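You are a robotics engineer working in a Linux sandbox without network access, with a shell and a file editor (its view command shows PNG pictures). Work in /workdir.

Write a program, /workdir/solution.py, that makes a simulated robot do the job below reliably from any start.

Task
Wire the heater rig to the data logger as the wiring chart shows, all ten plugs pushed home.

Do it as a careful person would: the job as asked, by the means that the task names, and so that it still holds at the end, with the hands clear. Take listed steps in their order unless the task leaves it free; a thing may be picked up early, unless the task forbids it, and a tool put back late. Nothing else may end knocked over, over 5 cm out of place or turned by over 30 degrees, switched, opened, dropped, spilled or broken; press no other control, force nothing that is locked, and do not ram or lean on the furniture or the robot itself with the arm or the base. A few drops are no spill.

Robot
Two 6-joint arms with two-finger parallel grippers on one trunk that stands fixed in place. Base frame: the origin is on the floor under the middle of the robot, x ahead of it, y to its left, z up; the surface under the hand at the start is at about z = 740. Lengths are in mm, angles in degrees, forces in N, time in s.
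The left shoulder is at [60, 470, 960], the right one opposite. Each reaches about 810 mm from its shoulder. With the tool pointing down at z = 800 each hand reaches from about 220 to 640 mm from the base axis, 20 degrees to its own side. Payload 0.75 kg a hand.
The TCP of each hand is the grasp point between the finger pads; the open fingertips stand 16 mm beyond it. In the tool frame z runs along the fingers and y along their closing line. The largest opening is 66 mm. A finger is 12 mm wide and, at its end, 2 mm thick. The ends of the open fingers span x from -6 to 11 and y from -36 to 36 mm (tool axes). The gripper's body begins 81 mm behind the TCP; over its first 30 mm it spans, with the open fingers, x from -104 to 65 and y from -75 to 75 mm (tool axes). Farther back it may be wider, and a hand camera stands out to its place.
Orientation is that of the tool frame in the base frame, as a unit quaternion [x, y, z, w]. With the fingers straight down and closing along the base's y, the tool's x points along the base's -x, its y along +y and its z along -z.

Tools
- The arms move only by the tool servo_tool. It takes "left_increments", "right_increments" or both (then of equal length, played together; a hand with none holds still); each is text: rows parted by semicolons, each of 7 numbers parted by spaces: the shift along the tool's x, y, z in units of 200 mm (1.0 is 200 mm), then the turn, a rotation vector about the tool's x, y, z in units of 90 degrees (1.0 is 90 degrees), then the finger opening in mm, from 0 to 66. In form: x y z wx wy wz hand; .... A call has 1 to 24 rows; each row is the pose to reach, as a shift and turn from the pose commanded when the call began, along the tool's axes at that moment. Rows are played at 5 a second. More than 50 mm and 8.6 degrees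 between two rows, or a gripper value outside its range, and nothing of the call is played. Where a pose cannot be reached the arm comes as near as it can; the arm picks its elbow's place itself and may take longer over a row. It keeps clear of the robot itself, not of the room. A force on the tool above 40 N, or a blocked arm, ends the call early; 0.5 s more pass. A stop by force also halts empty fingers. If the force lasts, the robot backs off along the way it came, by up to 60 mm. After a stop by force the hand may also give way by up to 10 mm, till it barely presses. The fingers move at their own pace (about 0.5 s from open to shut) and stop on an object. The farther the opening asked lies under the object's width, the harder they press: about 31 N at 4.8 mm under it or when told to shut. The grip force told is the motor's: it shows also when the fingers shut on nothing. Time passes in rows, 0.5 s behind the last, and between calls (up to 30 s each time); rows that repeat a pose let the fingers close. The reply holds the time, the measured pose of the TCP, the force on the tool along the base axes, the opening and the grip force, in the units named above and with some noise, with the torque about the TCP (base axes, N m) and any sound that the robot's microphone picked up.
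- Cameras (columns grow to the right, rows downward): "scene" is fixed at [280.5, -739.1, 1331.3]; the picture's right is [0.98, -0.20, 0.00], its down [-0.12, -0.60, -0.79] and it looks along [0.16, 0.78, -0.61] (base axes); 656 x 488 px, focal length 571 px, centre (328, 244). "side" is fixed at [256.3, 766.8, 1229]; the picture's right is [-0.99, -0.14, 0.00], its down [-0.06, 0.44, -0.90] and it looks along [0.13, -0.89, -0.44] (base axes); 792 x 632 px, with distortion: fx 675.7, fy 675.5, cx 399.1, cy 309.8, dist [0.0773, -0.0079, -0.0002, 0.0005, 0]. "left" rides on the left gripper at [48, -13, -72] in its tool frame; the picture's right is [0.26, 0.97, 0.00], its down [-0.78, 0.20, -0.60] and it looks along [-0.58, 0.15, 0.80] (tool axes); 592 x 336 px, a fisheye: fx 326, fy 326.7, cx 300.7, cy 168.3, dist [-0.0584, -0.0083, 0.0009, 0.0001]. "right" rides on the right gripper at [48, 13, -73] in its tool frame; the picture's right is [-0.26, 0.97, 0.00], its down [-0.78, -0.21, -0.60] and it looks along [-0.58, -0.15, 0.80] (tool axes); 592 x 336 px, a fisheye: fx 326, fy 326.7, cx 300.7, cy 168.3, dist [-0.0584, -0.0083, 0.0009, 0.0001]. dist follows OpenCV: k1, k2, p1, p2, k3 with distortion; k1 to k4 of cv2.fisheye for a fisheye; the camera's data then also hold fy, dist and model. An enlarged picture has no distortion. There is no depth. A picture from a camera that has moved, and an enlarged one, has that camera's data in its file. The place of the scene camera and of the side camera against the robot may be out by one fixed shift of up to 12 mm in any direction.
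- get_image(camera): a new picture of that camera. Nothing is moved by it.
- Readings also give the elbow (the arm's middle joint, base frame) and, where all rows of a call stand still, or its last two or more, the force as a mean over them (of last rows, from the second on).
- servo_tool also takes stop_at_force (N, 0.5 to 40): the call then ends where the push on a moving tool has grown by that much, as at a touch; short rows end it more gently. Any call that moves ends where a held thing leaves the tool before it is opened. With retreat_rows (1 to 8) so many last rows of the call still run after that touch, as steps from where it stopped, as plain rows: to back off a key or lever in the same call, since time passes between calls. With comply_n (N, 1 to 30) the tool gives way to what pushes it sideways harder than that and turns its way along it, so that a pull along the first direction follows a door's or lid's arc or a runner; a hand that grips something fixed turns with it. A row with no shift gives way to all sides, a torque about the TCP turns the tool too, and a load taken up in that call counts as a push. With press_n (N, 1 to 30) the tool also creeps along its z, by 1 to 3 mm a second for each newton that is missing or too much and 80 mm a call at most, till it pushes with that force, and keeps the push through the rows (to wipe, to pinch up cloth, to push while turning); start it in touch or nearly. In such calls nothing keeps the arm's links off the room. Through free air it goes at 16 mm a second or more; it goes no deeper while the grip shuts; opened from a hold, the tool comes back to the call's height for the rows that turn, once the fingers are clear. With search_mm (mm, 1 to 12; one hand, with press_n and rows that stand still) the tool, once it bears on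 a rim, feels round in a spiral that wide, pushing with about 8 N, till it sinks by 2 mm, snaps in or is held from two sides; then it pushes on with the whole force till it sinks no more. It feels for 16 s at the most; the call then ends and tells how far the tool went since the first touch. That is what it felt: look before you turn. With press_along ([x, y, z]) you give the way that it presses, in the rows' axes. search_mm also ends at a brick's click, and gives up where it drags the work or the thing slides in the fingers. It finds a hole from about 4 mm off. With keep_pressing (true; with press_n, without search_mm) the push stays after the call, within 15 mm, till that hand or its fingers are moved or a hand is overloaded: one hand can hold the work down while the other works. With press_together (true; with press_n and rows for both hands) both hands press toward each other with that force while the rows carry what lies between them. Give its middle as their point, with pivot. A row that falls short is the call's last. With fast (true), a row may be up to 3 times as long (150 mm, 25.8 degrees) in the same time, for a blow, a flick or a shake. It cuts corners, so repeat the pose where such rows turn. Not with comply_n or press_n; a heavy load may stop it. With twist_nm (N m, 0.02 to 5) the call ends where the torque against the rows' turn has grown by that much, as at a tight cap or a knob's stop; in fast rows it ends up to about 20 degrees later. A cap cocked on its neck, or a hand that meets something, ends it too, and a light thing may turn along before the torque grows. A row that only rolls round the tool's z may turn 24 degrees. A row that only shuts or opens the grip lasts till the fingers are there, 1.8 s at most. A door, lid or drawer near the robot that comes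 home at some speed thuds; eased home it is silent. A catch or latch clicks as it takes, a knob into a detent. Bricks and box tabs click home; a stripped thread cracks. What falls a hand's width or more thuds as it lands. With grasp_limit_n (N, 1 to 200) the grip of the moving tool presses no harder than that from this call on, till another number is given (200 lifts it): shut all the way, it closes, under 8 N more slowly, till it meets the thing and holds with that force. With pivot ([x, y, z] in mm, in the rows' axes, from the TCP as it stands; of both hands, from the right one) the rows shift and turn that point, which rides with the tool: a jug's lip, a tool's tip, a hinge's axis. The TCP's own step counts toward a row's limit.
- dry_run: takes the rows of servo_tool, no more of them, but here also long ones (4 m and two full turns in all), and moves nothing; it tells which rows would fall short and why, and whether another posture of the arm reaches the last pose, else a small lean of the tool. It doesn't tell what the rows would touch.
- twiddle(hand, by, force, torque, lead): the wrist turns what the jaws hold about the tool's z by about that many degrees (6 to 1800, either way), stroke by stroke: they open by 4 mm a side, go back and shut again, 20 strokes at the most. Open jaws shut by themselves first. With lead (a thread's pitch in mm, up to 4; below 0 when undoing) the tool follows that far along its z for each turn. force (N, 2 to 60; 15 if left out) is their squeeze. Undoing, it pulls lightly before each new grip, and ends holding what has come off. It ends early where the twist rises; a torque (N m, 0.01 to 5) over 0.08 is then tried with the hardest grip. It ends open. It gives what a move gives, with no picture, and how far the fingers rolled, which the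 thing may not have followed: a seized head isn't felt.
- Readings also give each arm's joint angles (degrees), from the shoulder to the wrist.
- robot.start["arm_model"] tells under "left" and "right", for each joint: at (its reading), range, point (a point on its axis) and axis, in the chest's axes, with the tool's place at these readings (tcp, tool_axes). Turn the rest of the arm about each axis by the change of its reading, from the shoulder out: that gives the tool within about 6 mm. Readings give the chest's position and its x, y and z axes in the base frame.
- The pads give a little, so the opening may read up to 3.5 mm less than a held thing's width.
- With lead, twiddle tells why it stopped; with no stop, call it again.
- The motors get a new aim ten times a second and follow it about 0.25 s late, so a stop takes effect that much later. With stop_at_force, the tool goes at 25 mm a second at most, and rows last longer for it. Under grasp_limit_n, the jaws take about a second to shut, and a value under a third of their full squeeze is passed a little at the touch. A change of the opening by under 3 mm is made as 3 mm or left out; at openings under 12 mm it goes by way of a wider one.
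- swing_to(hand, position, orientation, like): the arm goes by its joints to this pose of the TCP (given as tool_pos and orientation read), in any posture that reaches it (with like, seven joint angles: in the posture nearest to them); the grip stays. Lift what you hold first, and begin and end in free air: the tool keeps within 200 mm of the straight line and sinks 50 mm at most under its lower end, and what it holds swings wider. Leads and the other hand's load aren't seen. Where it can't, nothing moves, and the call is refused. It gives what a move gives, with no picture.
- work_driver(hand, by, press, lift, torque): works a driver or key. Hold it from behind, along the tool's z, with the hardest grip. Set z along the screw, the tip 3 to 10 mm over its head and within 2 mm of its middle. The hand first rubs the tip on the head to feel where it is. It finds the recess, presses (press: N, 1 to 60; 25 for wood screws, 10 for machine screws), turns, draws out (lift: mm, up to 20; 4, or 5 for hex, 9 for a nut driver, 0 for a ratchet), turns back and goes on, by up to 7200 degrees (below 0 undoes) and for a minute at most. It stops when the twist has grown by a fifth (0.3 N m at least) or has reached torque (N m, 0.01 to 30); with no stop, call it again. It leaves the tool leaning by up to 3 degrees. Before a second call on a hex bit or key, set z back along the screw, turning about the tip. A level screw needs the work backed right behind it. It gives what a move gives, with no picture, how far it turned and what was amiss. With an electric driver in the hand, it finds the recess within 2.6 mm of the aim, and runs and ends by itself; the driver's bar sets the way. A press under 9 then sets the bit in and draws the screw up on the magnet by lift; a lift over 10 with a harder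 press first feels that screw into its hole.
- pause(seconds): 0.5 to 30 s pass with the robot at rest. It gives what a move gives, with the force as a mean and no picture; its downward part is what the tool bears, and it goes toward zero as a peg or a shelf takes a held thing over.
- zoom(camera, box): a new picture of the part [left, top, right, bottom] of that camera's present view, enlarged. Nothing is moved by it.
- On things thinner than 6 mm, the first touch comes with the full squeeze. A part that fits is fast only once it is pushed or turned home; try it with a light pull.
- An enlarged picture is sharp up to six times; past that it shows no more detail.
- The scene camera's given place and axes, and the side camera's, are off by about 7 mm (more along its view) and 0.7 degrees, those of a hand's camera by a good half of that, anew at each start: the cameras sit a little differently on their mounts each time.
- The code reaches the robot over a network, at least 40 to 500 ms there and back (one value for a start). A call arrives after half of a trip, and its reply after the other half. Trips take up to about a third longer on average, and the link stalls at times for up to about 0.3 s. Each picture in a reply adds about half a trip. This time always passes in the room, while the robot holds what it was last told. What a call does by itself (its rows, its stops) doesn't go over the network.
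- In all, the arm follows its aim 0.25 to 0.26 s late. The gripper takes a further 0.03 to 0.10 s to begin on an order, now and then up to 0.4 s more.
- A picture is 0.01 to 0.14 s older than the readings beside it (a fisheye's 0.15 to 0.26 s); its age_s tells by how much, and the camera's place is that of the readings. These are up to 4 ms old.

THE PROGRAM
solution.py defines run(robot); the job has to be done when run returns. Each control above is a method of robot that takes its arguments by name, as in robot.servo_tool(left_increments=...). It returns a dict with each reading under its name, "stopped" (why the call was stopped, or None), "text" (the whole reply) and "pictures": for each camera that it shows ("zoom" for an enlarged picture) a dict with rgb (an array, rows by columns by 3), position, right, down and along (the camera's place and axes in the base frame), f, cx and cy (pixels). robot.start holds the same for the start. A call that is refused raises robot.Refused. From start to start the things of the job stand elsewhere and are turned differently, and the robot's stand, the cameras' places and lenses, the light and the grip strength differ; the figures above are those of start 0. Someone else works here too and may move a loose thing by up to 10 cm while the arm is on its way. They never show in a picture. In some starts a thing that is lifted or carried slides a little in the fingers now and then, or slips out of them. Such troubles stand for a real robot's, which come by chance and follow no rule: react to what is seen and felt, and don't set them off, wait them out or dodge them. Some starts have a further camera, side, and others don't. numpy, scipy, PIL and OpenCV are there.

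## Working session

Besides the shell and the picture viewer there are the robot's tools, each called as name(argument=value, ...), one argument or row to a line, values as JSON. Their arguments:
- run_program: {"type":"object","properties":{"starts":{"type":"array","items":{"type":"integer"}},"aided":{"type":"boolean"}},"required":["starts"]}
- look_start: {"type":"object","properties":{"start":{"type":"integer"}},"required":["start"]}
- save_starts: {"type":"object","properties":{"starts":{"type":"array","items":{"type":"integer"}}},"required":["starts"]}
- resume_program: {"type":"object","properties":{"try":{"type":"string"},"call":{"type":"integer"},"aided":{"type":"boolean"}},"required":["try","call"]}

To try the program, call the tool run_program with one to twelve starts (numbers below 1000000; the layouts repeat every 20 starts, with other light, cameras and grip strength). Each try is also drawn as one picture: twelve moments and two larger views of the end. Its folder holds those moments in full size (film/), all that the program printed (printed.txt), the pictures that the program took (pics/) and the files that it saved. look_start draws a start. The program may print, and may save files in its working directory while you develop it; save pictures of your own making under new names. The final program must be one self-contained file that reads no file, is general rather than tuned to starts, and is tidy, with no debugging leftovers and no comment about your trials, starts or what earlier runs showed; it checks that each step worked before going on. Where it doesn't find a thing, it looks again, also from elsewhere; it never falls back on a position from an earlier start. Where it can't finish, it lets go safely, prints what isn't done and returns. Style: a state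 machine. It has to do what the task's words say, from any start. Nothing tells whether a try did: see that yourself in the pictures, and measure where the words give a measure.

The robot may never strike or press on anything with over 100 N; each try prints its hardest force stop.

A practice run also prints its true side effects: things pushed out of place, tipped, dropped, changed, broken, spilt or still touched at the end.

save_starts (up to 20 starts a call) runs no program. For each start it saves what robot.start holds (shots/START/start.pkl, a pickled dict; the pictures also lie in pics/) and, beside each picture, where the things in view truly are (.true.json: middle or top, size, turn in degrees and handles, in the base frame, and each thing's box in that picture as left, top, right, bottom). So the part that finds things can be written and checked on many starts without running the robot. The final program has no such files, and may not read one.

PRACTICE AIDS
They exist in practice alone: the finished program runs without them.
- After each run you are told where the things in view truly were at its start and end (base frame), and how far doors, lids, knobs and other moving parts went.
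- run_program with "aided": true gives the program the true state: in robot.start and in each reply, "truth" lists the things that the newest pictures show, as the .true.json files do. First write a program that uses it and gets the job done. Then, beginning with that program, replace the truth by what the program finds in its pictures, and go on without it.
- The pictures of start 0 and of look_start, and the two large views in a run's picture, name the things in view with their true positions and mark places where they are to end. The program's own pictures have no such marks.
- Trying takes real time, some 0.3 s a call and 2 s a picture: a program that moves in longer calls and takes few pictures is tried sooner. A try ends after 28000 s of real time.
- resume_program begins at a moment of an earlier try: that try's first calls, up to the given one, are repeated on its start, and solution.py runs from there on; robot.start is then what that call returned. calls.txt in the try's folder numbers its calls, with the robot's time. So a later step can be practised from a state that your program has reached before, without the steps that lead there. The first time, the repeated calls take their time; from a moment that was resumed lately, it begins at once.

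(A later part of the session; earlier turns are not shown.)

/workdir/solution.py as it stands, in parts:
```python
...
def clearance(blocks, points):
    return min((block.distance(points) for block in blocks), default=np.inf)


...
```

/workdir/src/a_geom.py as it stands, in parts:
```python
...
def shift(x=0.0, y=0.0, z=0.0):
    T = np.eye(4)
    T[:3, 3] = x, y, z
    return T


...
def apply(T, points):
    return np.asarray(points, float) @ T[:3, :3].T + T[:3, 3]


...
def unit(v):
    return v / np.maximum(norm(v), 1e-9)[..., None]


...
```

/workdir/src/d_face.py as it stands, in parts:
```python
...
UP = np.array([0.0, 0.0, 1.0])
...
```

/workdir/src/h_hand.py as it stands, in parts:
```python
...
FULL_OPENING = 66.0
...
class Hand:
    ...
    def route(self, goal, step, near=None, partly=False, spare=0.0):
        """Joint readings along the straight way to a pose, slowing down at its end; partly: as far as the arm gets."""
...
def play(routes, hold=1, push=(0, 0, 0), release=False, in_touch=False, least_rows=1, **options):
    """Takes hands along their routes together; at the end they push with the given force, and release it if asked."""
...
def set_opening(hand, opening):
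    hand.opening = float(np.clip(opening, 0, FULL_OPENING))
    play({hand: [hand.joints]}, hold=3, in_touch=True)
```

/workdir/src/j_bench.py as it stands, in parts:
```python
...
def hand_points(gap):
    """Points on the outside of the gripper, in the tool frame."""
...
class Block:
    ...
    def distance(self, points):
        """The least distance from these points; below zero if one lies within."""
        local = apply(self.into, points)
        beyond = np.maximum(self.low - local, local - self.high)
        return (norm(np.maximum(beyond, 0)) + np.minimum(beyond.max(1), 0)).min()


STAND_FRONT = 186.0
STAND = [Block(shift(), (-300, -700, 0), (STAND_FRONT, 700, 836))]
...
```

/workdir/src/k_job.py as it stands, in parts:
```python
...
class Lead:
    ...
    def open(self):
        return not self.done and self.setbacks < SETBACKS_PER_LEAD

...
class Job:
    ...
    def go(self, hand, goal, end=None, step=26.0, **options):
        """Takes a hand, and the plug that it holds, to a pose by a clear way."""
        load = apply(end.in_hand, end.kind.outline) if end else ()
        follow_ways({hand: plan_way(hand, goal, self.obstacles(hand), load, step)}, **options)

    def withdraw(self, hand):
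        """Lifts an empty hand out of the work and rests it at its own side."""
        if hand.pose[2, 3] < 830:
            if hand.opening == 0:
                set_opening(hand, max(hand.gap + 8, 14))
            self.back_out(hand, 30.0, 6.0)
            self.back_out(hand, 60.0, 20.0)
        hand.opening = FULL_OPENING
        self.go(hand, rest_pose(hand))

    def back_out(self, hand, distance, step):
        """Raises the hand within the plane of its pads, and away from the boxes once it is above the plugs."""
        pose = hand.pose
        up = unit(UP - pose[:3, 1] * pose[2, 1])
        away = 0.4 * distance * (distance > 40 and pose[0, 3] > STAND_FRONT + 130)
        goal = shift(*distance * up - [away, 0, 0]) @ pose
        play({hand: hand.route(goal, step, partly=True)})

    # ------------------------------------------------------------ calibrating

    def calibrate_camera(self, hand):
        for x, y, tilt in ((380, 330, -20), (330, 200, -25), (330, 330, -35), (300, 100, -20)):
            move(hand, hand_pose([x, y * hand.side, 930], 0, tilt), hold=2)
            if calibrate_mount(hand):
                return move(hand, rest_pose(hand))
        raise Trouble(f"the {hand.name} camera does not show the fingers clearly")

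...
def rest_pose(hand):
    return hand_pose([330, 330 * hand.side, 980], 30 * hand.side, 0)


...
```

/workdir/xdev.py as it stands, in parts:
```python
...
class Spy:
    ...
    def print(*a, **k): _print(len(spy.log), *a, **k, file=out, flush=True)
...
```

```bash
cd /workdir && sed -n 520,684p src/k_job.py
```

```text
        other = next(panel for panel in self.panels.values() if panel is not own)
        views = []
        for panel, distance, yaw, tilt in ((own, 280, 0, -5), (own, 270, 25, 15), (own, 250, 0, 22),
                                           (own, 300, -35, 10), (other, 350, -50, 25)):
            goal = view_pose(hand, panel.pose[:3, 3], distance, yaw * hand.side, tilt)
            try:
                move(hand, goal, hold=2)
            except OutOfReach:
                continue
            picture = hand.look(panel.pose[:3, 3], 260)
            pose, share = panel.find(picture, picture.hidden)
            if share > 0.5 and norm(pose[:3, 3] - panel.pose[:3, 3]) < 60:
                pose = panel.track(picture, pose, 1, picture.hidden, (20, 20, 20, 10, 10, 10))[0]
                views.append(PanelView(hand, panel, picture, pose))
        move(hand, rest_pose(hand))
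        if len(views) < 3:
            raise Trouble(f"the {own.name} was not seen from enough sides")
        return views

    # ------------------------------------------------------------ looking for plugs

    def views_of(self, hand, point, distance, field, ways):
        """Pictures of a point, one from each of the ways (yaw and tilt) that the hand can take."""
        for yaw, tilt in ways:
            goal = view_pose(hand, point, distance, yaw * hand.side, tilt)
            room = clearance(self.obstacles(hand), apply(goal, hand_points(FULL_OPENING)))
            if room > 15 and hand.reach(goal, bend=20) is not None:
                hand.opening = FULL_OPENING
                try:
                    self.go(hand, goal)
                except OutOfReach:
                    continue
                yield hand.look(point, field)

    def look_down(self, hand, point, distance, field, turn=0):
        """A picture from as straight above a point as the hand gets, or from a later one of its ways."""
        return next(self.views_of(hand, point, distance, field, TOP_VIEWS[turn:] + TOP_VIEWS[:turn]), None)

    def plugs_in(self, picture, kinds):
        """The loose plugs that a picture shows."""
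        patches = [apply(end.socket, [(0, y, z) for y in (-15, 15) for z in (-10, 10)]) for end in self.ends]
        taken = [apply(end.seat, end.kind.corners) for end in self.ends if end.entered]
        picture.hidden = cover(picture, patches + taken, 2)
        return [plug for kind in kinds for plug in find_plugs(picture, kind)
                if plug.middle[0] < self.middle[0] + 85 and clearance(self.blocks(), plug.middle[None]) > 3]

    def count_loose(self, hand, kind):
        return sum(end.hand is hand and end.kind is kind and end.loose for end in self.ends)

    def loose_like(self, end):
        """The known plugs of this end's kind on its side that no end has claimed."""
        return [plug for plug in self.loose[end.hand] if plug.kind is end.kind]

    def search(self, hand, kinds, hints):
        """Looks over the hand's side of the bench until its loose plugs of these kinds are found, or all is seen."""
        x, y, _ = self.middle
        places = [(x - back, y + hand.side * out, 360, 0) for back in (75, 190) for out in (220, 370)]
        places += [(x - back, y + hand.side * out, 300, turn) for back, turn in ((60, 0), (180, 0), (120, 3), (0, 3))
                   for out in (80, 200, 320, 440)]
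        counts = {kind: self.count_loose(hand, kind) for kind in kinds}
        hints = [hint.middle[:2] for hint in hints if counts.get(hint.kind)]
        found = []

        def missing():
            return [kind for kind, count in counts.items() if sum(plug.kind is kind for plug in found) < count]

        while missing() and (hints or places):
            if hints:
                near = [hint for hint in hints if (np.abs(hint - hints[0]) < (130, 190)).all()]
                place = (*(np.min(near, 0) + np.max(near, 0)) / 2, 340, 0)
                hints = [hint for hint in hints[1:] if (np.abs(hint - place[:2]) > (50, 100)).any()]
            else:
                place = places.pop(0)
            picture = self.look_down(hand, np.array([*place[:2], TABLE_Z]), place[2], 1.05 * place[2], place[3])
            if picture:
                seen = [plug for plug in self.plugs_in(picture, missing())
                        if hand.side * (plug.middle[1] - y + 200 * plug.pose[1, 0]) > -20]
                found = [plug for kind in counts for plug in merged(p for p in found + seen if p.kind is kind)]
        return [plug for kind, count in counts.items() for plug in [p for p in found if p.kind is kind][:count]]

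    def search_like(self, end):
        """Finds anew the loose plugs of this end's kind on its side."""
        known = self.loose_like(end)
        found = self.search(end.hand, [end.kind], [end.plug] * bool(end.plug) + known)
        if not found:
            raise Trouble(f"no {end.kind.name} plug was found")
        self.loose[end.hand] = [plug for plug in self.loose[end.hand] if plug not in known] + found
        return found

    def claim(self, end, plug):
        end.plug, end.poor_grips = plug, []
        self.loose[end.hand].remove(plug)

    def look_again(self, end):
        """A near view of an end's plug; if that is not where it was, it is searched for."""
        known = self.loose_like(end)
        if len(known) >= self.count_loose(end.hand, end.kind):
            self.claim(end, min(known, key=lambda plug: norm(plug.middle - end.plug.middle)))
        for turn in (0, 0, 1, 3):
            picture = self.look_down(end.hand, np.array([*end.plug.middle[:2], TABLE_Z + 7]), 270, 230, turn)
            others = self.loose_like(end)
            for plug in self.plugs_in(picture, [end.kind]) if picture else []:
                away = norm((plug.middle - end.plug.middle)[:2])
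                if away < 40 and all(norm(plug.middle - other.middle) > away for other in others):
                    end.plug = plug
                    return picture
            pairs = matched(others + [end.plug], self.search_like(end))
            for old, new in pairs:
                if old is end.plug and len(pairs) > len(others):
                    self.loose[end.hand].remove(new)
                    end.plug = new
        raise Trouble(f"the plug for {end.label} was not found")

    def roll_needed(self, end, picture):
        """The way (1 or -1) in which a plug has to be rolled to bring its K up, or 0."""
        plug = end.plug
        if end.kind is not THERMOCOUPLE or plug.shape is plug.kind and plug.shows_mark(picture):
            return 0
        if plug.shape is plug.kind:
            return 1 if len(end.poor_grips) % 2 else -1
        ways = sorted(((yaw, 10) for yaw in range(-60, 91, 30)),
                      key=lambda way: abs(np.cos(np.radians(way[0] * end.hand.side - angles(plug.pose)[0]))))
        for view in self.views_of(end.hand, plug.middle, 220, 130, ways):
            plug.pose = best_fit(view, plug.shape, nearby(plug.pose, 4), 2, (3, 2, 1), (3, 3, 3, 3, 3, 3))[0]
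            seen = np.sign(apply(inv(plug.pose), view.eye)[1])
            return seen if plug.shows_mark(view, 90 * seen) else -seen
        return 1

    def judge_seat(self, end):
        """Looks steeply down on an end's socket and notes whether its plug is in it, and whether it is home."""
        self.end, shape, colours = end, end.plug.shape, []
        bodies = [apply(other.seat, other.kind.outline) for other in self.ends if other.entered]
        for picture in self.views_of(end.hand, apply(end.socket, [-12, 0, 0]), 195, 120, SOCKET_VIEWS):
            face, count = end.panel.track(picture, end.panel.pose, 4, cover(picture, bodies), (3, 3, 3, 0.5, 0.5, 0.5))
            socket = face @ end.panel.socket(end.index)
            pose, share = plug_in_socket(picture, shape, socket)
            gap = -apply(inv(socket), pose[:3, 3])[0]
            top = cue_grid(picture, socket, np.arange(-32, -12, 2), (-3, 0, 3), shape.height / 2, shape.cue)
            colours.append(np.mean(top > picture.levels[shape.cue]))
            if count > 18 and share > (0.45 if gap < HOME_GAP else 0.55):
                end.plug.pose, end.face, end.home = pose, face, gap < (FLUSH_GAP if end.pushes < 2 else HOME_GAP)
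                return
        if not end.home or max(colours, default=1) < 0.3:
            end.entered = end.home = False

    # ------------------------------------------------------------ handling plugs

    def likely_mate(self, lead, end, plug):
        others = self.loose_like(lead.other(end))
        return min(others, key=lambda other: abs(norm(other.middle - plug.middle) - LEAD_LENGTH))

    def harm(self, lead, end, plug):
        """How much it would hinder the rest to begin this lead with this plug, and the plugs under its sockets."""
        mate = self.likely_mate(lead, end, plug)
        rest = [other for hand in self.hands for other in self.loose[hand] if other not in (plug, mate)]
        under = [other for other in rest if any(each.overhangs(other) for each in lead.ends)]
        room = self.middle[0] - (plug.middle[0] + mate.middle[0]) / 2
        alike = [other for other in self.leads if other.open and other.kind is lead.kind]
        deeper = lead.loop_depth - min(other.loop_depth for other in alike)
        outward = abs(plug.middle[1] - self.middle[1]) - abs(mate.middle[1] - self.middle[1])
        crowding = sum(lead.crowds(other) for other in rest)
        order = 0.1 * np.sign(outward) - 0.5 * end.grazes_corner(plug, mate)
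        return 2.5 * len(under) + 0.5 * crowding + room / 70 + deeper / 50 + order, under

    def snag_weights(self, plug):
```

```bash
cd /workdir && cat src/h_hand.py src/j_bench.py
```

```text
# ---------------------------------------------------------------- moving the hands

FRICTION_BAND = np.array([0.24, 0.7, 0.35, 0.11, 0.05, 0.22])
STIFFNESS = np.array([1.45, 4.0, 5.0, 0.87, 2.1, 0.5])
FULL_OPENING = 66.0
MAX_ROWS = 24


class Trouble(Exception):
    """A step did not work out as planned."""


class OutOfReach(Trouble):
    """A hand cannot get to a pose."""


class Hand:
    """One arm with its gripper and camera. Its poses are corrected for the joints' zero errors."""

    def __init__(self, robot, name):
        self.robot, self.name = robot, name
        self.side = 1 if name == "left" else -1
        self.chain = Chain(robot.start["arm_model"][name], shift(*robot.start["chest position"]))
        self.offsets = np.zeros(6)
        self.snapped = self.popped = False
        self.note(robot.start)
        self.aim = self.joints
        self.sag, self.play, self.strain = np.zeros((3, 6))
        self.opening = FULL_OPENING
        self.lens = Picture(robot.start["pictures"][name])
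        self.camera = inv(self.reading) @ self.lens.pose

    def note(self, reply):
        self.reading = shift(*reply[self.name + "_tool_pos"])
        self.reading[:3, :3] = Rotation.from_quat(reply[self.name + "_orientation"]).as_matrix()
        rounded = np.array(reply[self.name + "_joint angles"])[self.chain.used]
        exact = self.chain.solve(self.reading, rounded)
        self.joints = rounded if exact is None else exact
        self.gap = reply[self.name + "_finger_gap"]
        self.force = np.array(reply[self.name + "_wrist_force"])
        self.snapped |= "snap" in str(reply.get("heard"))
        self.popped |= "pop" in str(reply.get("heard"))

    @property
    def pose(self):
        return self.chain.forward(self.joints + self.offsets)[0]

    def reach(self, pose, near=None, bend=12.0, spare=4.0):
        """The joint readings for a pose, with the elbow bent and the joints off their stops by so much; or None."""
        joints = self.chain.solve(pose, (self.joints if near is None else near) + self.offsets)
        if joints is None or joints[2] < bend:
            return None
        if np.minimum(joints - self.chain.low, self.chain.high - joints).min() < spare:
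            return None
        return joints - self.offsets

    def winds(self, first, second):
        """Whether the wrist would have to turn the long way round between two poses, which twists a held cable."""
        start, stop = (self.reach(pose, None, 3.0, 0.0) for pose in (first, second))
        return start is None or stop is None or abs(stop[-1] - start[-1]) > 180

    def allows(self, pose, opening):
        """Whether the robot lets the hand come down to a pose that lies near its own stand."""
        route = [self.reach(shift(-5, 0, height) @ pose, None, 3.0, 0.0) for height in (45, -4)]
        if any(joints is None for joints in route):
            return False
        rows = self.rows([joints + self.sag for joints in route], opening)
        return "fall short" not in self.robot.dry_run(**{self.name + "_increments": rows})["text"]

    def route(self, goal, step, near=None, partly=False, spare=0.0):
        """Joint readings along the straight way to a pose, slowing down at its end; partly: as far as the arm gets."""
        near = self.joints if near is None else near
        start = self.chain.forward(near + self.offsets)[0]
        way = difference(goal, start)
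        count = max(1, int(np.ceil(max(norm(way[:3]) / step, norm(way[3:]) / min(6.0, step / 2)))))
        shares = np.arange(1, count + 1) / count
        if count > 1 and step > 10:
            shares = np.r_[shares[:-1], 1 - 0.45 / count, 1 - 0.15 / count, 1]
        route = [near]
        for share in shares:
            pose = twist(np.r_[start[:3, 3] + share * way[:3], share * way[3:]])
            pose[:3, :3] = pose[:3, :3] @ start[:3, :3]
            joints = self.reach(pose, route[-1], 3.0, spare)
            if joints is None or np.abs(joints - route[-1]).max() > 25:
                if partly:
                    return route
                raise OutOfReach(f"the {self.name} hand cannot reach {np.round(goal[:3, 3])}")
            route.append(joints)
        return route[1:]

    def turning_route(self, goal, step, near):
        """A straight route on which the hand turns the way round that its wrist allows, even if that is longer."""
        joints = self.reach(goal, near, 3.0, 0.0)
        if joints is None or np.abs(joints - near).max() < 120:
            return self.route(goal, step, near)
        start, halfway = (self.chain.forward(posture + self.offsets)[0] for posture in (near, (near + joints) / 2))
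        halfway[:3, 3] = (start[:3, 3] + goal[:3, 3]) / 2
        first = self.route(halfway, step, near)
        return first + self.route(goal, step, first[-1])

    def aims(self, route, push):
        """What to command for a route: ahead of each joint by its friction, and by its give under the push."""
        jacobian = self.chain.forward(route[-1])[1]
        strain = np.degrees(jacobian[:3].T @ push) / 1000 / STIFFNESS
        aims, last, play = [], self.joints, self.play
        for k, joints in enumerate(route, 1):
            moving = np.abs(joints - last) > 0.02
            play = np.where(moving, np.sign(joints - last) * FRICTION_BAND, play)
            aims.append(joints + self.sag + play + self.strain + (strain - self.strain) * k / len(route))
            last = np.where(moving, joints, last)
        self.strain = strain
        return aims

    def splits(self, aims):
        """Into how many rows the step to each aim has to be split."""
        poses = [self.chain.forward(aim)[0] for aim in (self.aim, *aims)]
        steps = [difference(pose, last) for last, pose in itertools.pairwise(poses)]
        return [1 + int(max(norm(step[:3]) / 42, norm(step[3:]) / 7.8)) for step in steps]

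    def rows(self, aims, opening):
        steps = [untwist(inv(self.chain.forward(self.aim)[0]) @ self.chain.forward(aim)[0]) for aim in aims]
        rows = [(*step[:3] / 200, *step[3:] / 90, opening) for step in steps]
        return ";".join(" ".join(f"{value:.6f}" for value in row) for row in rows)

    def follow(self, aims, reply, in_touch):
        """Keeps account of the command and of each joint's place in its friction band; tells if the hand fell short."""
        last_aim, last_joints = self.aim, self.joints
        self.note(reply)
        if reply["stopped"]:
            self.aim = self.joints
            self.sag, self.play, self.strain = np.zeros((3, 6))
            return True
        for aim in aims:
            self.play = np.clip(self.play + aim - self.aim, -FRICTION_BAND, FRICTION_BAND)
            self.aim = aim
        moved = self.joints - last_joints
        freed = (np.abs(moved) > 0.1) & (np.abs(self.aim - last_aim) < 3) & (moved * (self.aim - last_aim) > 0)
        self.play = np.where(freed, np.sign(moved) * FRICTION_BAND, self.play)
        settled = self.joints + self.sag + self.play
        behind = norm(self.chain.forward(self.joints)[1][:3] @ (self.aim - settled))
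        barred, astray = f"{self.name} hand out of reach" in reply["text"], behind > 30 and not in_touch
        if barred or astray and norm(self.force) < 12:
            self.aim, self.strain = settled, np.zeros(6)
        elif not astray and not in_touch:
            self.sag = self.aim - self.joints - self.play
        return astray or barred and behind > 5

    def look(self, point=None, field=100.0):
        """A picture: the whole view, or one enlarged to so many millimetres around a point."""
        if point is None:
            reply = self.robot.get_image(camera=self.name)
        else:
            self.lens.pose = self.pose @ self.camera
            size = np.array([self.lens.width, self.lens.height])
            half = np.clip(self.lens.focal[0] * field / 2 / norm(point - self.lens.eye), 45, size[1] / 2 - 1)
            middle = np.clip(self.lens.project(point), half, size - 1 - half)
            reply = self.robot.zoom(camera=self.name, box=[int(v) for v in (*middle - half, *middle + half)])
        picture = Picture(next(iter(reply["pictures"].values())))
        picture.pose = self.pose @ self.camera
        picture.hidden = finger_mask(picture, self.pose, self.gap)
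        return picture


def resampled(points, times):
    return np.array([np.interp(times, np.arange(len(points)), column) for column in np.transpose(points)]).T


def play(routes, hold=1, push=(0, 0, 0), release=False, in_touch=False, least_rows=1, **options):
    """Takes hands along their routes together; at the end they push with the given force, and release it if asked."""
    robot = next(iter(routes)).robot
    count = max(least_rows, *(len(route) for route in routes.values()))
    aims = {}
    for hand, route in routes.items():
        route = resampled([hand.joints, *route], np.linspace(0, len(route), count + 1)[1:])
        aims[hand] = hand.aims(route, np.asarray(push, float))
        aims[hand] += aims[hand][-1:] * hold
        if release:
            aims[hand] += hand.aims([route[-1]] * 4, np.zeros(3))
    splits = np.max([hand.splits(aims[hand]) for hand in routes], 0)
    times = np.concatenate([k + np.arange(1, split + 1) / split for k, split in enumerate(splits)])
    aims = {hand: resampled([hand.aim, *aims[hand]], times) for hand in routes}
    for first in range(0, len(times), MAX_ROWS):
        part = {hand: aims[hand][first:first + MAX_ROWS] for hand in routes}
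        rows = {hand.name + "_increments": hand.rows(part[hand], hand.opening) for hand in routes}
        reply = robot.servo_tool(**rows, **options)
        short = [hand.name for hand in routes if hand.follow(part[hand], reply, in_touch)]
        if reply["stopped"]:
            raise Trouble(reply["stopped"])
        if short:
            raise OutOfReach(f"the {short[0]} hand did not get where it was sent")


def move(hand, goal, step=26.0, **options):
    """Takes a hand straight to a pose."""
    play({hand: hand.route(goal, step)}, **options)


def steer(hand, goal, step, tolerance):
    """Takes a hand to a pose, correcting until it is that near."""
    for _ in range(3):
        move(hand, goal, step)
        if norm(difference(goal, hand.pose)[:3]) < tolerance:
            return


def tug(hand, goal):
    """Takes a hand to a pose against a cable that may hold it back, pulling ever harder; tells if it got there."""
    for beyond in np.minimum(np.arange(32, 76, 2), 54):
        way = difference(goal, hand.pose)[:3]
        move(hand, shift(*unit(way) * min(0, beyond - norm(way))) @ goal, 10.0, hold=4, in_touch=True)
        if norm(difference(goal, hand.pose)[:3]) < 16:
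            return True
    return False


def set_opening(hand, opening):
    hand.opening = float(np.clip(opening, 0, FULL_OPENING))
    play({hand: [hand.joints]}, hold=3, in_touch=True)


# ---------------------------------------------------------------- keeping clear of things

@functools.lru_cache(maxsize=None)
def hand_points(gap):
    """Points on the outside of the gripper, in the tool frame."""
    points = []
    for side in (1, -1):
        for back in (0, 8, 16, 25, 35, 45, 57, 75, 95):
            flare = min(back, 57)
            points += [(x, side * (gap / 2 + 1.8 + 0.46 * flare), FINGER_LENGTH - back)
                       for x in (-1.8 - 0.2 * flare, 8.2 + 0.2 * flare)]
    points += itertools.product((-27, 0, 27), (-75, -50, -25, 0, 25, 50, 75), (-81, -110))
    points += itertools.product((-104, -78, -52), (-25, 0, 25), (-81, -125))
    points += itertools.product((45, 66), (-25, 0, 25), (-66, -110))
    points += itertools.product((-35, 35), (-45, 45), (-140, -170, -200, -240))
    return np.array(points, float)


class Block:
    """A box-shaped obstacle between two corners in some frame."""

    def __init__(self, pose, low, high):
        self.into, self.low, self.high = inv(pose), np.asarray(low, float), np.asarray(high, float)

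    @staticmethod
    def around(pose, shape):
        return Block(pose, shape.outline.min(0), shape.outline.max(0))

    def distance(self, points):
        """The least distance from these points; below zero if one lies within."""
        local = apply(self.into, points)
        beyond = np.maximum(self.low - local, local - self.high)
        return (norm(np.maximum(beyond, 0)) + np.minimum(beyond.max(1), 0)).min()


STAND_FRONT = 186.0
STAND = [Block(shift(), (-300, -700, 0), (STAND_FRONT, 700, 836))]
STAND += [Block(shift(y=470 * side), (-300, -95, 0), (STAND_FRONT + 9, 95, 900)) for side in (1, -1)]


def clearance(blocks, points):
    return min((block.distance(points) for block in blocks), default=np.inf)


DETOURS = ((0, 0, 0), (40, 0, 0), (0, 0, 40), (50, 0, 40), (90, 0, 0), (0, 0, 90), (60, 0, 90), (0, 0, 150),
           (70, 0, 150), (30, 30, 30), (60, 60, 80), (-40, 0, 120))


def plan_way(hand, goal, blocks, load=(), step=26.0):
    """Three routes, up, across and down, that take the hand and its load to the goal clear of the blocks."""
    points = np.concatenate([hand_points(round(max(hand.gap, hand.opening))), np.reshape(load, (-1, 3))])
    start = hand.pose
    least = {block: min(12.0, *(block.distance(apply(pose, points)) - 1.5 for pose in (start, goal)))
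             for block in blocks}
    low = min(start[2, 3], goal[2, 3])
    for back, out, rise in DETOURS:
        aside = np.array([-back, out * hand.side])
        stops = [shift(*aside * (pose[2, 3] < 900), max(0.0, low + rise - pose[2, 3])) @ pose for pose in (start, goal)]
        routes, near = [], hand.joints
        try:
            for last, pose in itertools.pairwise((start, *stops, goal)):
                routes.append(hand.turning_route(pose, step, near) if norm(difference(pose, last)) > 0.5 else [])
                near = routes[-1][-1] if routes[-1] else near
        except OutOfReach:
            continue
        poses = (hand.chain.forward(joints + hand.offsets)[0] for route in routes for joints in route)
        if all(block.distance(apply(pose, points)) > least[block] for pose in poses for block in blocks):
            return routes
    raise OutOfReach(f"the {hand.name} hand has no clear way to {np.round(goal[:3, 3])}")


def follow_ways(ways, **options):
    """Plays the planned routes of one hand or both."""
    for legs in zip(*ways.values()):
        if any(legs):
            play({hand: route for hand, route in zip(ways, legs) if route}, **options)


# ---------------------------------------------------------------- ways to take hold of a plug

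BOOT_WIDTH = 7.0


class Grip:
    """A way to take a lying plug. Only a firm one will do for plugging in; the others serve to move it."""

    def __init__(self, along, tilt, lean, margin, height, turn=0, firm=False):
        self.along, self.tilt, self.lean, self.turn = along, tilt, lean, turn
        self.margin, self.height, self.firm = margin, height, firm
        self.by_boot, self.by_pins = along > 34, along < 0

    def width(self, plug):
        return BOOT_WIDTH if self.by_boot else plug.shape.pin_span if self.by_pins else plug.shape.width

    def opening(self, plug):
        return self.width(plug) + 2 * self.margin

    def holds(self, plug, gap):
        """Whether this gap of the shut fingers means that they hold the plug, and no cable with it."""
        return -3.5 - self.by_boot < gap - self.width(plug) < 0.8 + 2 * (not self.firm)

    def base(self, plug):
        """The frame at the point of the plug's axis that is gripped, without the plug's roll."""
        yaw, pitch, _ = angles(plug.pose)
        return frame(apply(plug.pose, [-self.along, 0, 0]), yaw, np.clip(pitch, -15, 35))

    def place(self, plug):
        """The tool's pose, and by how much the bench keeps the fingertips from their full depth."""
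        base = self.base(plug) @ frame(roll=self.lean)
        tool = base @ shift(z=-3) @ hand_pose([0, 0, 0], self.turn, self.tilt) @ shift(-3.2, 0, -FINGER_LENGTH)
        floor = np.clip(apply(plug.pose, plug.shape.corners)[:, 2].min(), TABLE_Z - 3, TABLE_Z + 2)
        tips = apply(tool, [(x, y * (self.opening(plug) / 2 + 1), FINGER_LENGTH) for x in (-1.8, 8.2) for y in (-1, 1)])
        short = max(0.0, floor + self.height - tips[:, 2].min()) / base[2, 2]
        return shift(*short * base[:3, 2]) @ tool, short

    def above(self, plug, height):
        """The tool's pose so far back on its way down."""
        tool = self.place(plug)[0]
        return shift(*height * unit(UP + unit(UP - tool[:3, 1] * tool[2, 1]))) @ tool

    def footprints(self, plug):
        """Points on the bench that each finger sweeps as it comes down and closes."""
        across = self.width(plug) / 2 + np.linspace(1.0, self.margin + 4, 6)
        return [apply(self.base(plug), [(x, side * y, -2) for x in np.arange(-8, 9, 2) for y in across])
                for side in (1, -1)]

    def held(self, plug):
        """Where the plug will be in the tool's frame once the pads have lined it up."""
        tool = self.place(plug)[0]
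        return inv(tool) @ plug.pose if self.by_boot else lined_up(inv(tool) @ plug.pose, plug.shape)

    def can_roll(self, plug, way):
        """Whether the hand can roll the plug far enough this way, with this grip, that it falls on its next side."""
        if plug.shape is plug.kind:
            return self.by_boot and self.lean * way <= -24
        return not (self.firm or self.by_boot or self.by_pins or self.lean)

    def resembles(self, other):
        """How much it counts against this grip that the other one has failed."""
        return 0.7 * self.firm + 1.5 * ((self.along, self.height) == (other.along, other.height))

    def cost(self, plug, busy):
        """How poor this grip is, or None if the fingers would not get hold."""
        short, skew = self.place(plug)[1], abs(self.lean - angles(plug.pose)[2])
        shallow = short + plug.shape.width / 2 * np.sin(np.radians(skew))
        if short > 1.8 if self.by_boot else shallow > 6 or skew > 27 or self.firm and short > 3.8:
            return None
        crowd = sum(np.sqrt(busy(points).mean()) for points in self.footprints(plug))
        cost = crowd * (4.0 if self.height < 4 else 1.5) + 0.25 * short + 0.02 * skew + 0.15 * (5.5 - self.margin)
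        cost += 3 * np.sqrt(busy(plug.top(-self.along - 7, -self.along + 7)).mean())
        if self.firm:
            return cost + 0.06 * abs(self.along - 21) + 0.04 * abs(self.tilt - 25)
        return cost + 3.5 + 0.8 * self.by_boot + 0.01 * abs(self.tilt - 15)


def lined_up(in_hand, shape):
    """A plug's pose in the tool's frame, set square and midway between the pads."""
    ahead, left = unit(in_hand[:3, 0] * [1, 0, 1]), [0, np.sign(in_hand[1, 1]), 0]
    pose = np.eye(4)
    pose[:3, :3] = np.c_[ahead, left, np.cross(ahead, left)]
    pose[:3, 3] = apply(in_hand, shape.middle) * [1, 0, 1] - pose[:3, :3] @ shape.middle
    return pose


def both_ways(*values):
    return sorted({sign * value for value in values for sign in (1, -1)}, key=abs)


FIRM_GRIPS = [Grip(*way, firm=True) for way in itertools.product((21, 16, 26, 11), (25, 18, 11),
                                                                 both_ways(0, 6, 11, 16), (5.5, 3.5), (1.4, 4.6))]
BODY_GRIPS = [Grip(*way) for way in itertools.product((17, 27, 8), (15, 0, -15), both_ways(0, 10, 17, 23),
                                                      (4.0,), (0.5, 4.6), (0, 180))]
BOOT_GRIPS = [Grip(along, tilt, lean, 3.5, -0.5, turn) for lean in both_ways(0, 10, 18, 24, 28, 32)
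              for along, tilt, turn in ((41.5, 15, 0), (44.5, 0, 0), (42.5, 0, 180), (40.5, -12, 180))]
PIN_GRIPS = [Grip(-9, tilt, lean, 3.0, 4.0, turn) for lean in both_ways(0, 10)
             for tilt, turn in ((0, 0), (-10, 0), (10, 180), (20, 180))]
LOOSE_GRIPS = BODY_GRIPS + BOOT_GRIPS + PIN_GRIPS
```

```bash
cd /workdir && python - <<'E'
import re
p='src/k_job.py'
s=open(p).read()
old=s[s.index('    def withdraw(self, hand):'):s.index('    # ------------------------------------------------------------ calibrating')]
new='''    def withdraw(self, hand):
        """Lifts an empty hand out of the work and rests it at its own side."""
        if hand.pose[2, 3] < 830:
            if hand.opening == 0:
                set_opening(hand, max(hand.gap + 8, 14))
            with contextlib.suppress(OutOfReach):
                self.back_out(hand, 30.0, 6.0)
                self.back_out(hand, 60.0, 20.0)
        hand.opening = FULL_OPENING
        self.go(hand, rest_pose(hand))

    def back_out(self, hand, distance, step):
        """Raises the hand: where there is room, within the plane of its pads, and on a long way also off the boxes."""
        pose, points, blocks = hand.pose, hand_points(round(hand.gap)), self.blocks() + STAND
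        along = unit(UP - pose[:3, 1] * pose[2, 1])
        away = np.array([-0.4 * (distance > 40 and pose[0, 3] > STAND_FRONT + 130), 0, 0])
        goals = [shift(*distance * way) @ pose for way in (along + away, UP + away, along, UP)]
        least = [min(6.0, block.distance(apply(pose, points)) - 2) for block in blocks]
        clear = (goal for goal in goals
                 if all(block.distance(apply(goal, points)) > room for block, room in zip(blocks, least)))
        play({hand: hand.route(next(clear, goals[-1]), step, partly=True)})

'''
s=s.replace(old,new)
open(p,'w').write(s)
E
cat xdev.py xflip.py; sed -n 300,335p src/k_job.py
```

```text
import pickle, time, copy
np.set_printoptions(precision=1, suppress=True, linewidth=200)
_print = print
class Spy:
    def __init__(s, robot): s.r = robot; s.log = []; s.start = robot.start; s.Refused = robot.Refused
    def __getattr__(s, n):
        if n.startswith('__'): raise AttributeError(n)
        def f(**k):
            r = getattr(s.r, n)(**k); q = dict(r)
            if q.get('pictures'): q['pictures'] = {c: {a: b for a, b in p.items() if a != 'rgb'} for c, p in r['pictures'].items()}
            s.log.append((n, k, q))
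            for l in r['text'].split('\n'):
                if n == 'servo_tool' and not l.startswith(('left_', 'right_', 'chest', 'clock', 'heard: click', 'left joints', 'right joints', 'stops so')): print('  !', l[:200])
            return r
        return f
LOOKS = {}
def run(robot):
    global print
    spy = Spy(robot); out = open('trace.txt', 'w'); t0 = time.time()
    def print(*a, **k): _print(len(spy.log), *a, **k, file=out, flush=True)
    job = Job(spy)
    look = Hand.look
    def look_(hand, *a, **k):
        p = look(hand, *a, **k)
        LOOKS[len(spy.log)] = dict(hand=hand.name, tool=hand.pose, gap=hand.gap, pose=p.pose.copy(), panels=[q.pose for q in job.panels.values()],
            ends=[(e.label, e.home, e.in_hand, e.face, e.roll, e.plug and e.plug.pose) for l in job.leads for e in l.ends], end=job.end and job.end.label)
        return p
    Hand.look = look_
    for name in STATES.split():
        def wrap_(f, name=name):
            def g():
                print('==', name, round(time.time() - t0), round(time.process_time()), job.end.label if job.end else '')
                r = f()
                if name == 'survey':
                    for h in job.hands: print('  loose', [(p.kind.name[0] + '' * (p.kind is p.shape) + 's' * (p.kind is not p.shape), *p.middle.round().astype(int).tolist(), round(angles(p.pose)[0]), round(float(p.rating), 2)) for p in job.loose.get(h, [])])
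                return r
            g.__name__ = name; return g
        if hasattr(job, name): setattr(job, name, wrap_(getattr(job, name)))
    EXTRA(job)
    try: MAIN(job)
    except Exception:
        import traceback; print(traceback.format_exc()); _print('CRASH')
    finally:
        pickle.dump((robot.start, spy.log), open('log.pkl', 'wb')); pickle.dump(LOOKS, open('looks.pkl', 'wb'))
        _print('home', sum(e.home for l in job.leads for e in l.ends), 'setbacks', job.setbacks, 'real s', round(time.time() - t0))
STATES = 'calibrate survey choose peel fetch brush pair carry insert push check pull_out regrip inspect recover give_up finish'
def MAIN(job): job.run()

def EXTRA(job):
    def after(obj, name, show):
        f = getattr(obj, name)
        def g(*a, **k):
            r = f(*a, **k); show(r, *a); return r
        setattr(obj, name, g)
    after(job, 'sight', lambda r, end: print(end.label, end.tips(), angles(inv(hand_pose([0, 0, 0], 0, 25)).T.T @ np.eye(4) @ hand_pose([0, 0, 0], 0, 25) @ hand_pose([0, 0, 0], 0, 25) @ end.in_hand), end.in_hand[:3, 3], end.hand.force))
    after(job, 'choose_grip', lambda r, hand, plug, *a: print('grip', list(vars(r).values()), plug.middle, angles(plug.pose), round(float(plug.rating), 2)))
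    after(job, 'approach', lambda r, hand, plug, grip: print('near', plug.middle, angles(plug.pose)))
    after(job, 'take', lambda r, hand, plug, grip: print('took', hand.gap))
    after(job, 'can_plug_in', lambda r, end: r or print('cannot plug in', end.label, untwist(end.in_hand)))
    after(job, 'free_spot', lambda r, *a: print('spot', r[:3, 3], angles(r)))
    after(job, 'judge_seat', lambda r, end: print('seat', end.label, end.home, end.entered, apply(inv(end.socket), end.plug.pose[:3, 3])))

ARM = {'left': {'at': [53.95, 27.35, 0.0, 56.71, 0.01, 97.33, 53.66], 'range': [[-175.0, 175.0], [-104.0, 70.0], [0.0, 0.0], [2.0, 178.0], [-175.0, 175.0], [-105.0, 126.0], [-175.0, 175.0]], 'point': [[60.0, 470.0, -48.0], [60.0, 470.0, 0.0], [60.0, 470.0, 0.0], [172.2, 315.8, 239.1], [289.3, 155.0, 259.8], [347.8, 74.6, 270.2], [346.3, 76.6, 165.5]], 'axis': [[0.0, 0.0, -1.0], [0.8085, 0.5885, 0.0], [0.0, 0.0, 0.0], [0.8085, 0.5885, 0.0], [-0.5853, 0.8042, -0.1035], [0.8085, 0.5885, -0.0002], [0.0144, -0.0195, 0.9997]], 'slides': [False, False, False, False, False, False, False], 'tcp': [345.0, 78.5, 70.5], 'tool_axes': [[-0.9999, 0.0042, 0.0137], [0.0044, 0.9998, 0.0194], [-0.0137, 0.0195, -0.9997]]}, 'right': {'at': [38.38, -1.78, 0.0, 96.09, 0.08, 86.74, 38.31], 'range': [[-175.0, 175.0], [-104.0, 70.0], [0.0, 0.0], [2.0, 178.0], [-175.0, 175.0], [-105.0, 126.0], [-175.0, 175.0]], 'point': [[60.0, -470.0, -48.0], [60.0, -470.0, 0.0], [60.0, -470.0, 0.0], [99.4, -438.8, 301.7], [255.7, -315.0, 286.7], [333.9, -253.1, 279.2], [332.3, -254.1, 174.5]], 'axis': [[0.0, 0.0, 1.0], [-0.6209, 0.7839, 0.0], [0.0, 0.0, 0.0], [-0.6209, 0.7839, 0.0], [0.7817, 0.6192, -0.0751], [-0.6208, 0.7839, 0.0014], [-0.0152, -0.0102, -0.9998]], 'slides': [False, False, False, False, False, False,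 False], 'tcp': [330.9, -255.1, 79.5], 'tool_axes': [[-0.9999, -0.0004, 0.0144], [-0.0005, 0.9999, -0.0101], [-0.0144, -0.0102, -0.9998]]}}
_run = run
def run(robot):
    a = robot.get_image(camera='left'); b = robot.get_image(camera='right')
    s = {**robot.start, **b}; s['pictures'] = {**a['pictures'], **b['pictures']}; s.setdefault('arm_model', ARM); s.setdefault('chest position', [0.1, 0.1, 960.0])
    robot.start = s
    _run(robot)

QUARTERS = 2
def MAIN(job):
    job.calibrate()
    job.calibrate = job.survey
    for other in job.leads[:2] + job.leads[3:]: other.setbacks = 99
    job.inspect = job.finish
    real = job.roll_needed; state = dict(done=False)
    def roll_needed(end, picture):
        r = real(end, picture); flat = end.plug.shape is end.plug.kind
        print('roll', end.label, r, 'flat' if flat else 'on side', angles(end.plug.pose), end.plug.rating)
        if not state['done']:
            job.lead.setbacks = 4
            if flat and r == 0: return 1 if len(end.poor_grips) % 2 else -1
            if not flat and QUARTERS == 2: return -r
            state['done'] = True; print('harness done')
        return r
    job.roll_needed = roll_needed
    choose = job.choose
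    def choose_():
        for lead in job.leads[2:3]: lead.setbacks = max(lead.setbacks, 4)
        return choose()
    job.choose = choose_
    job.run()
        for self.end in held:
            if not self.can_plug_in(self.end):
                return self.regrip
        lifts = {end.hand: shift(0, -12 * end.hand.side, 22 - end.tips()[2]) @ end.hand.pose
                 for end in held if end.tips()[2] < 10}
        if lifts:
            play({hand: hand.route(pose, 12.0, partly=True, spare=2.0) for hand, pose in lifts.items()})
        self.end, waiting = held[0], np.clip(390 - self.lead.span, 25, 110)
        goals = {end: end.tool_at(-42, waiting * end.hand.side * (end is not self.end), 22) for end in held}
        blocks = self.blocks() + STAND
        follow_ways({end.hand: plan_way(end.hand, goal, blocks, apply(end.in_hand, end.kind.outline), 16.0)
                     for end, goal in goals.items()})
        return self.insert

    def insert(self):
        """Steers the pins into the socket by sight, until a light push shows that they have entered."""
        end = self.end
        move(end.hand, end.tool_at(-30, 0, 6), 8.0)
        self.sight(end)
        for y, z in ((0, 0), (0, 0), (0, 1.8), (0, -1.8), (1.8, 0), (-1.8, 0)):
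            end.hand.snapped = False
            for depth in (-14, -8, -4, -4, -4):
                held_back = abs(end.tips()[1]) > 7.5
                if held_back or not self.can_plug_in(end):
                    return self.regrip
                move(end.hand, end.tool_at(depth, y, z), 8.0 if depth < -10 else 4.0)
                self.sight(end)
                if end.tips()[0] > -6.5 and norm(end.tips()[1:] - [y, z]) < 1.3:
                    break
            move(end.hand, end.tool_at(2, y, z), 2.0, in_touch=True)
            if all(self.press(end, force) > depth and norm(end.tips()[1:]) < 3 or end.hand.snapped
                   for force, depth in FEELING_PUSHES):
                return self.push
            self.back_off(end)
        raise Trouble(f"the plug did not enter {end.label}")
```

```bash
cd /workdir && cat >> xdev.py <<'E'

_EXTRA = EXTRA
def EXTRA(job):
    _EXTRA(job)
    f = job.back_out
    def g(hand, distance, step):
        pose = hand.pose
        along = unit(UP - pose[:3, 1] * pose[2, 1])
        away = np.array([-0.4 * (distance > 40 and pose[0, 3] > STAND_FRONT + 130), 0, 0])
        points, blocks = hand_points(round(hand.gap)), job.blocks() + STAND
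        goals = [shift(*distance * way) @ pose for way in (along + away, UP + away, along, UP)]
        least = [min(6.0, block.distance(apply(pose, points)) - 2) for block in blocks]
        ok = [all(block.distance(apply(goal, points)) > room for block, room in zip(blocks, least)) for goal in goals]
        if not ok[0]: print('back_out options', distance, ok, along, [round(clearance(blocks, apply(p, points)), 1) for p in [pose] + goals])
        return f(hand, distance, step)
    job.back_out = g
E
cat src/*.py xdev.py xflip.py > solution.py && python -c "import solution"
```

```text
(no output)
```

resume_program(
  try="025_start204",
  call=1,
)

```text
start 204: the program ran to its end; ended at 583 s after 306 calls; force stops 0; side effects: none; picture: runs/031_start204/film.png
truly, at the start (base frame, mm): thermocouple lead middle [324.0, 25.0, 742.0]; thermocouple plug middle [319.0, 275.0, 746.0], turned 1.0 degrees; thermocouple plug middle [328.0, -224.0, 746.0], turned -179.0 degrees; thermocouple lead middle [356.0, -104.0, 742.0]; thermocouple plug middle [373.0, 145.0, 746.0], turned -4.0 degrees; thermocouple plug middle [340.0, -353.0, 746.0], turned 176.0 degrees; thermocouple lead middle [419.0, 21.0, 742.0]; thermocouple plug middle [428.0, 269.0, 746.0], turned -10.0 degrees; thermocouple plug middle [414.0, -228.0, 746.0], turned 178.0 degrees; heater lead middle [440.0, -73.0, 742.0]; heater plug middle [438.0, 175.0, 746.0], turned 4.0 degrees; heater plug middle [443.0, -321.0, 746.0], turned -179.0 degrees; fan lead middle [493.0, -62.0, 742.0]; fan plug middle [509.0, 187.0, 746.0], turned -3.0 degrees; fan plug middle [479.0, -312.0, 746.0], turned 177.0 degrees
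truly, at the end (base frame, mm): thermocouple lead middle [324.0, 25.0, 742.0]; thermocouple plug middle [319.0, 275.0, 746.0], turned 1.0 degrees; thermocouple plug middle [328.0, -224.0, 746.0], turned -179.0 degrees; thermocouple lead middle [356.0, -104.0, 742.0]; thermocouple plug middle [373.0, 145.0, 746.0], turned -4.0 degrees; thermocouple plug middle [340.0, -353.0, 746.0], turned 176.0 degrees; thermocouple lead middle [417.0, -124.0, 742.0]; thermocouple plug middle [416.0, 126.0, 746.0], turned -4.0 degrees; thermocouple plug middle [446.0, -371.0, 746.0], turned -162.0 degrees; heater lead middle [442.0, -75.0, 742.0]; heater plug middle [439.0, 168.0, 746.0], turned 11.0 degrees; heater plug middle [443.0, -321.0, 746.0], turned -178.0 degrees; fan lead middle [493.0, -62.0, 742.0]; fan plug middle [509.0, 187.0, 746.0], turned -3.0 degrees; fan plug middle [479.0, -312.0, 746.0], turned 177.0 degrees; antistatic foam pad middle [500.0, -717.0, 813.0]
home 0 setbacks 62 real s 509
```

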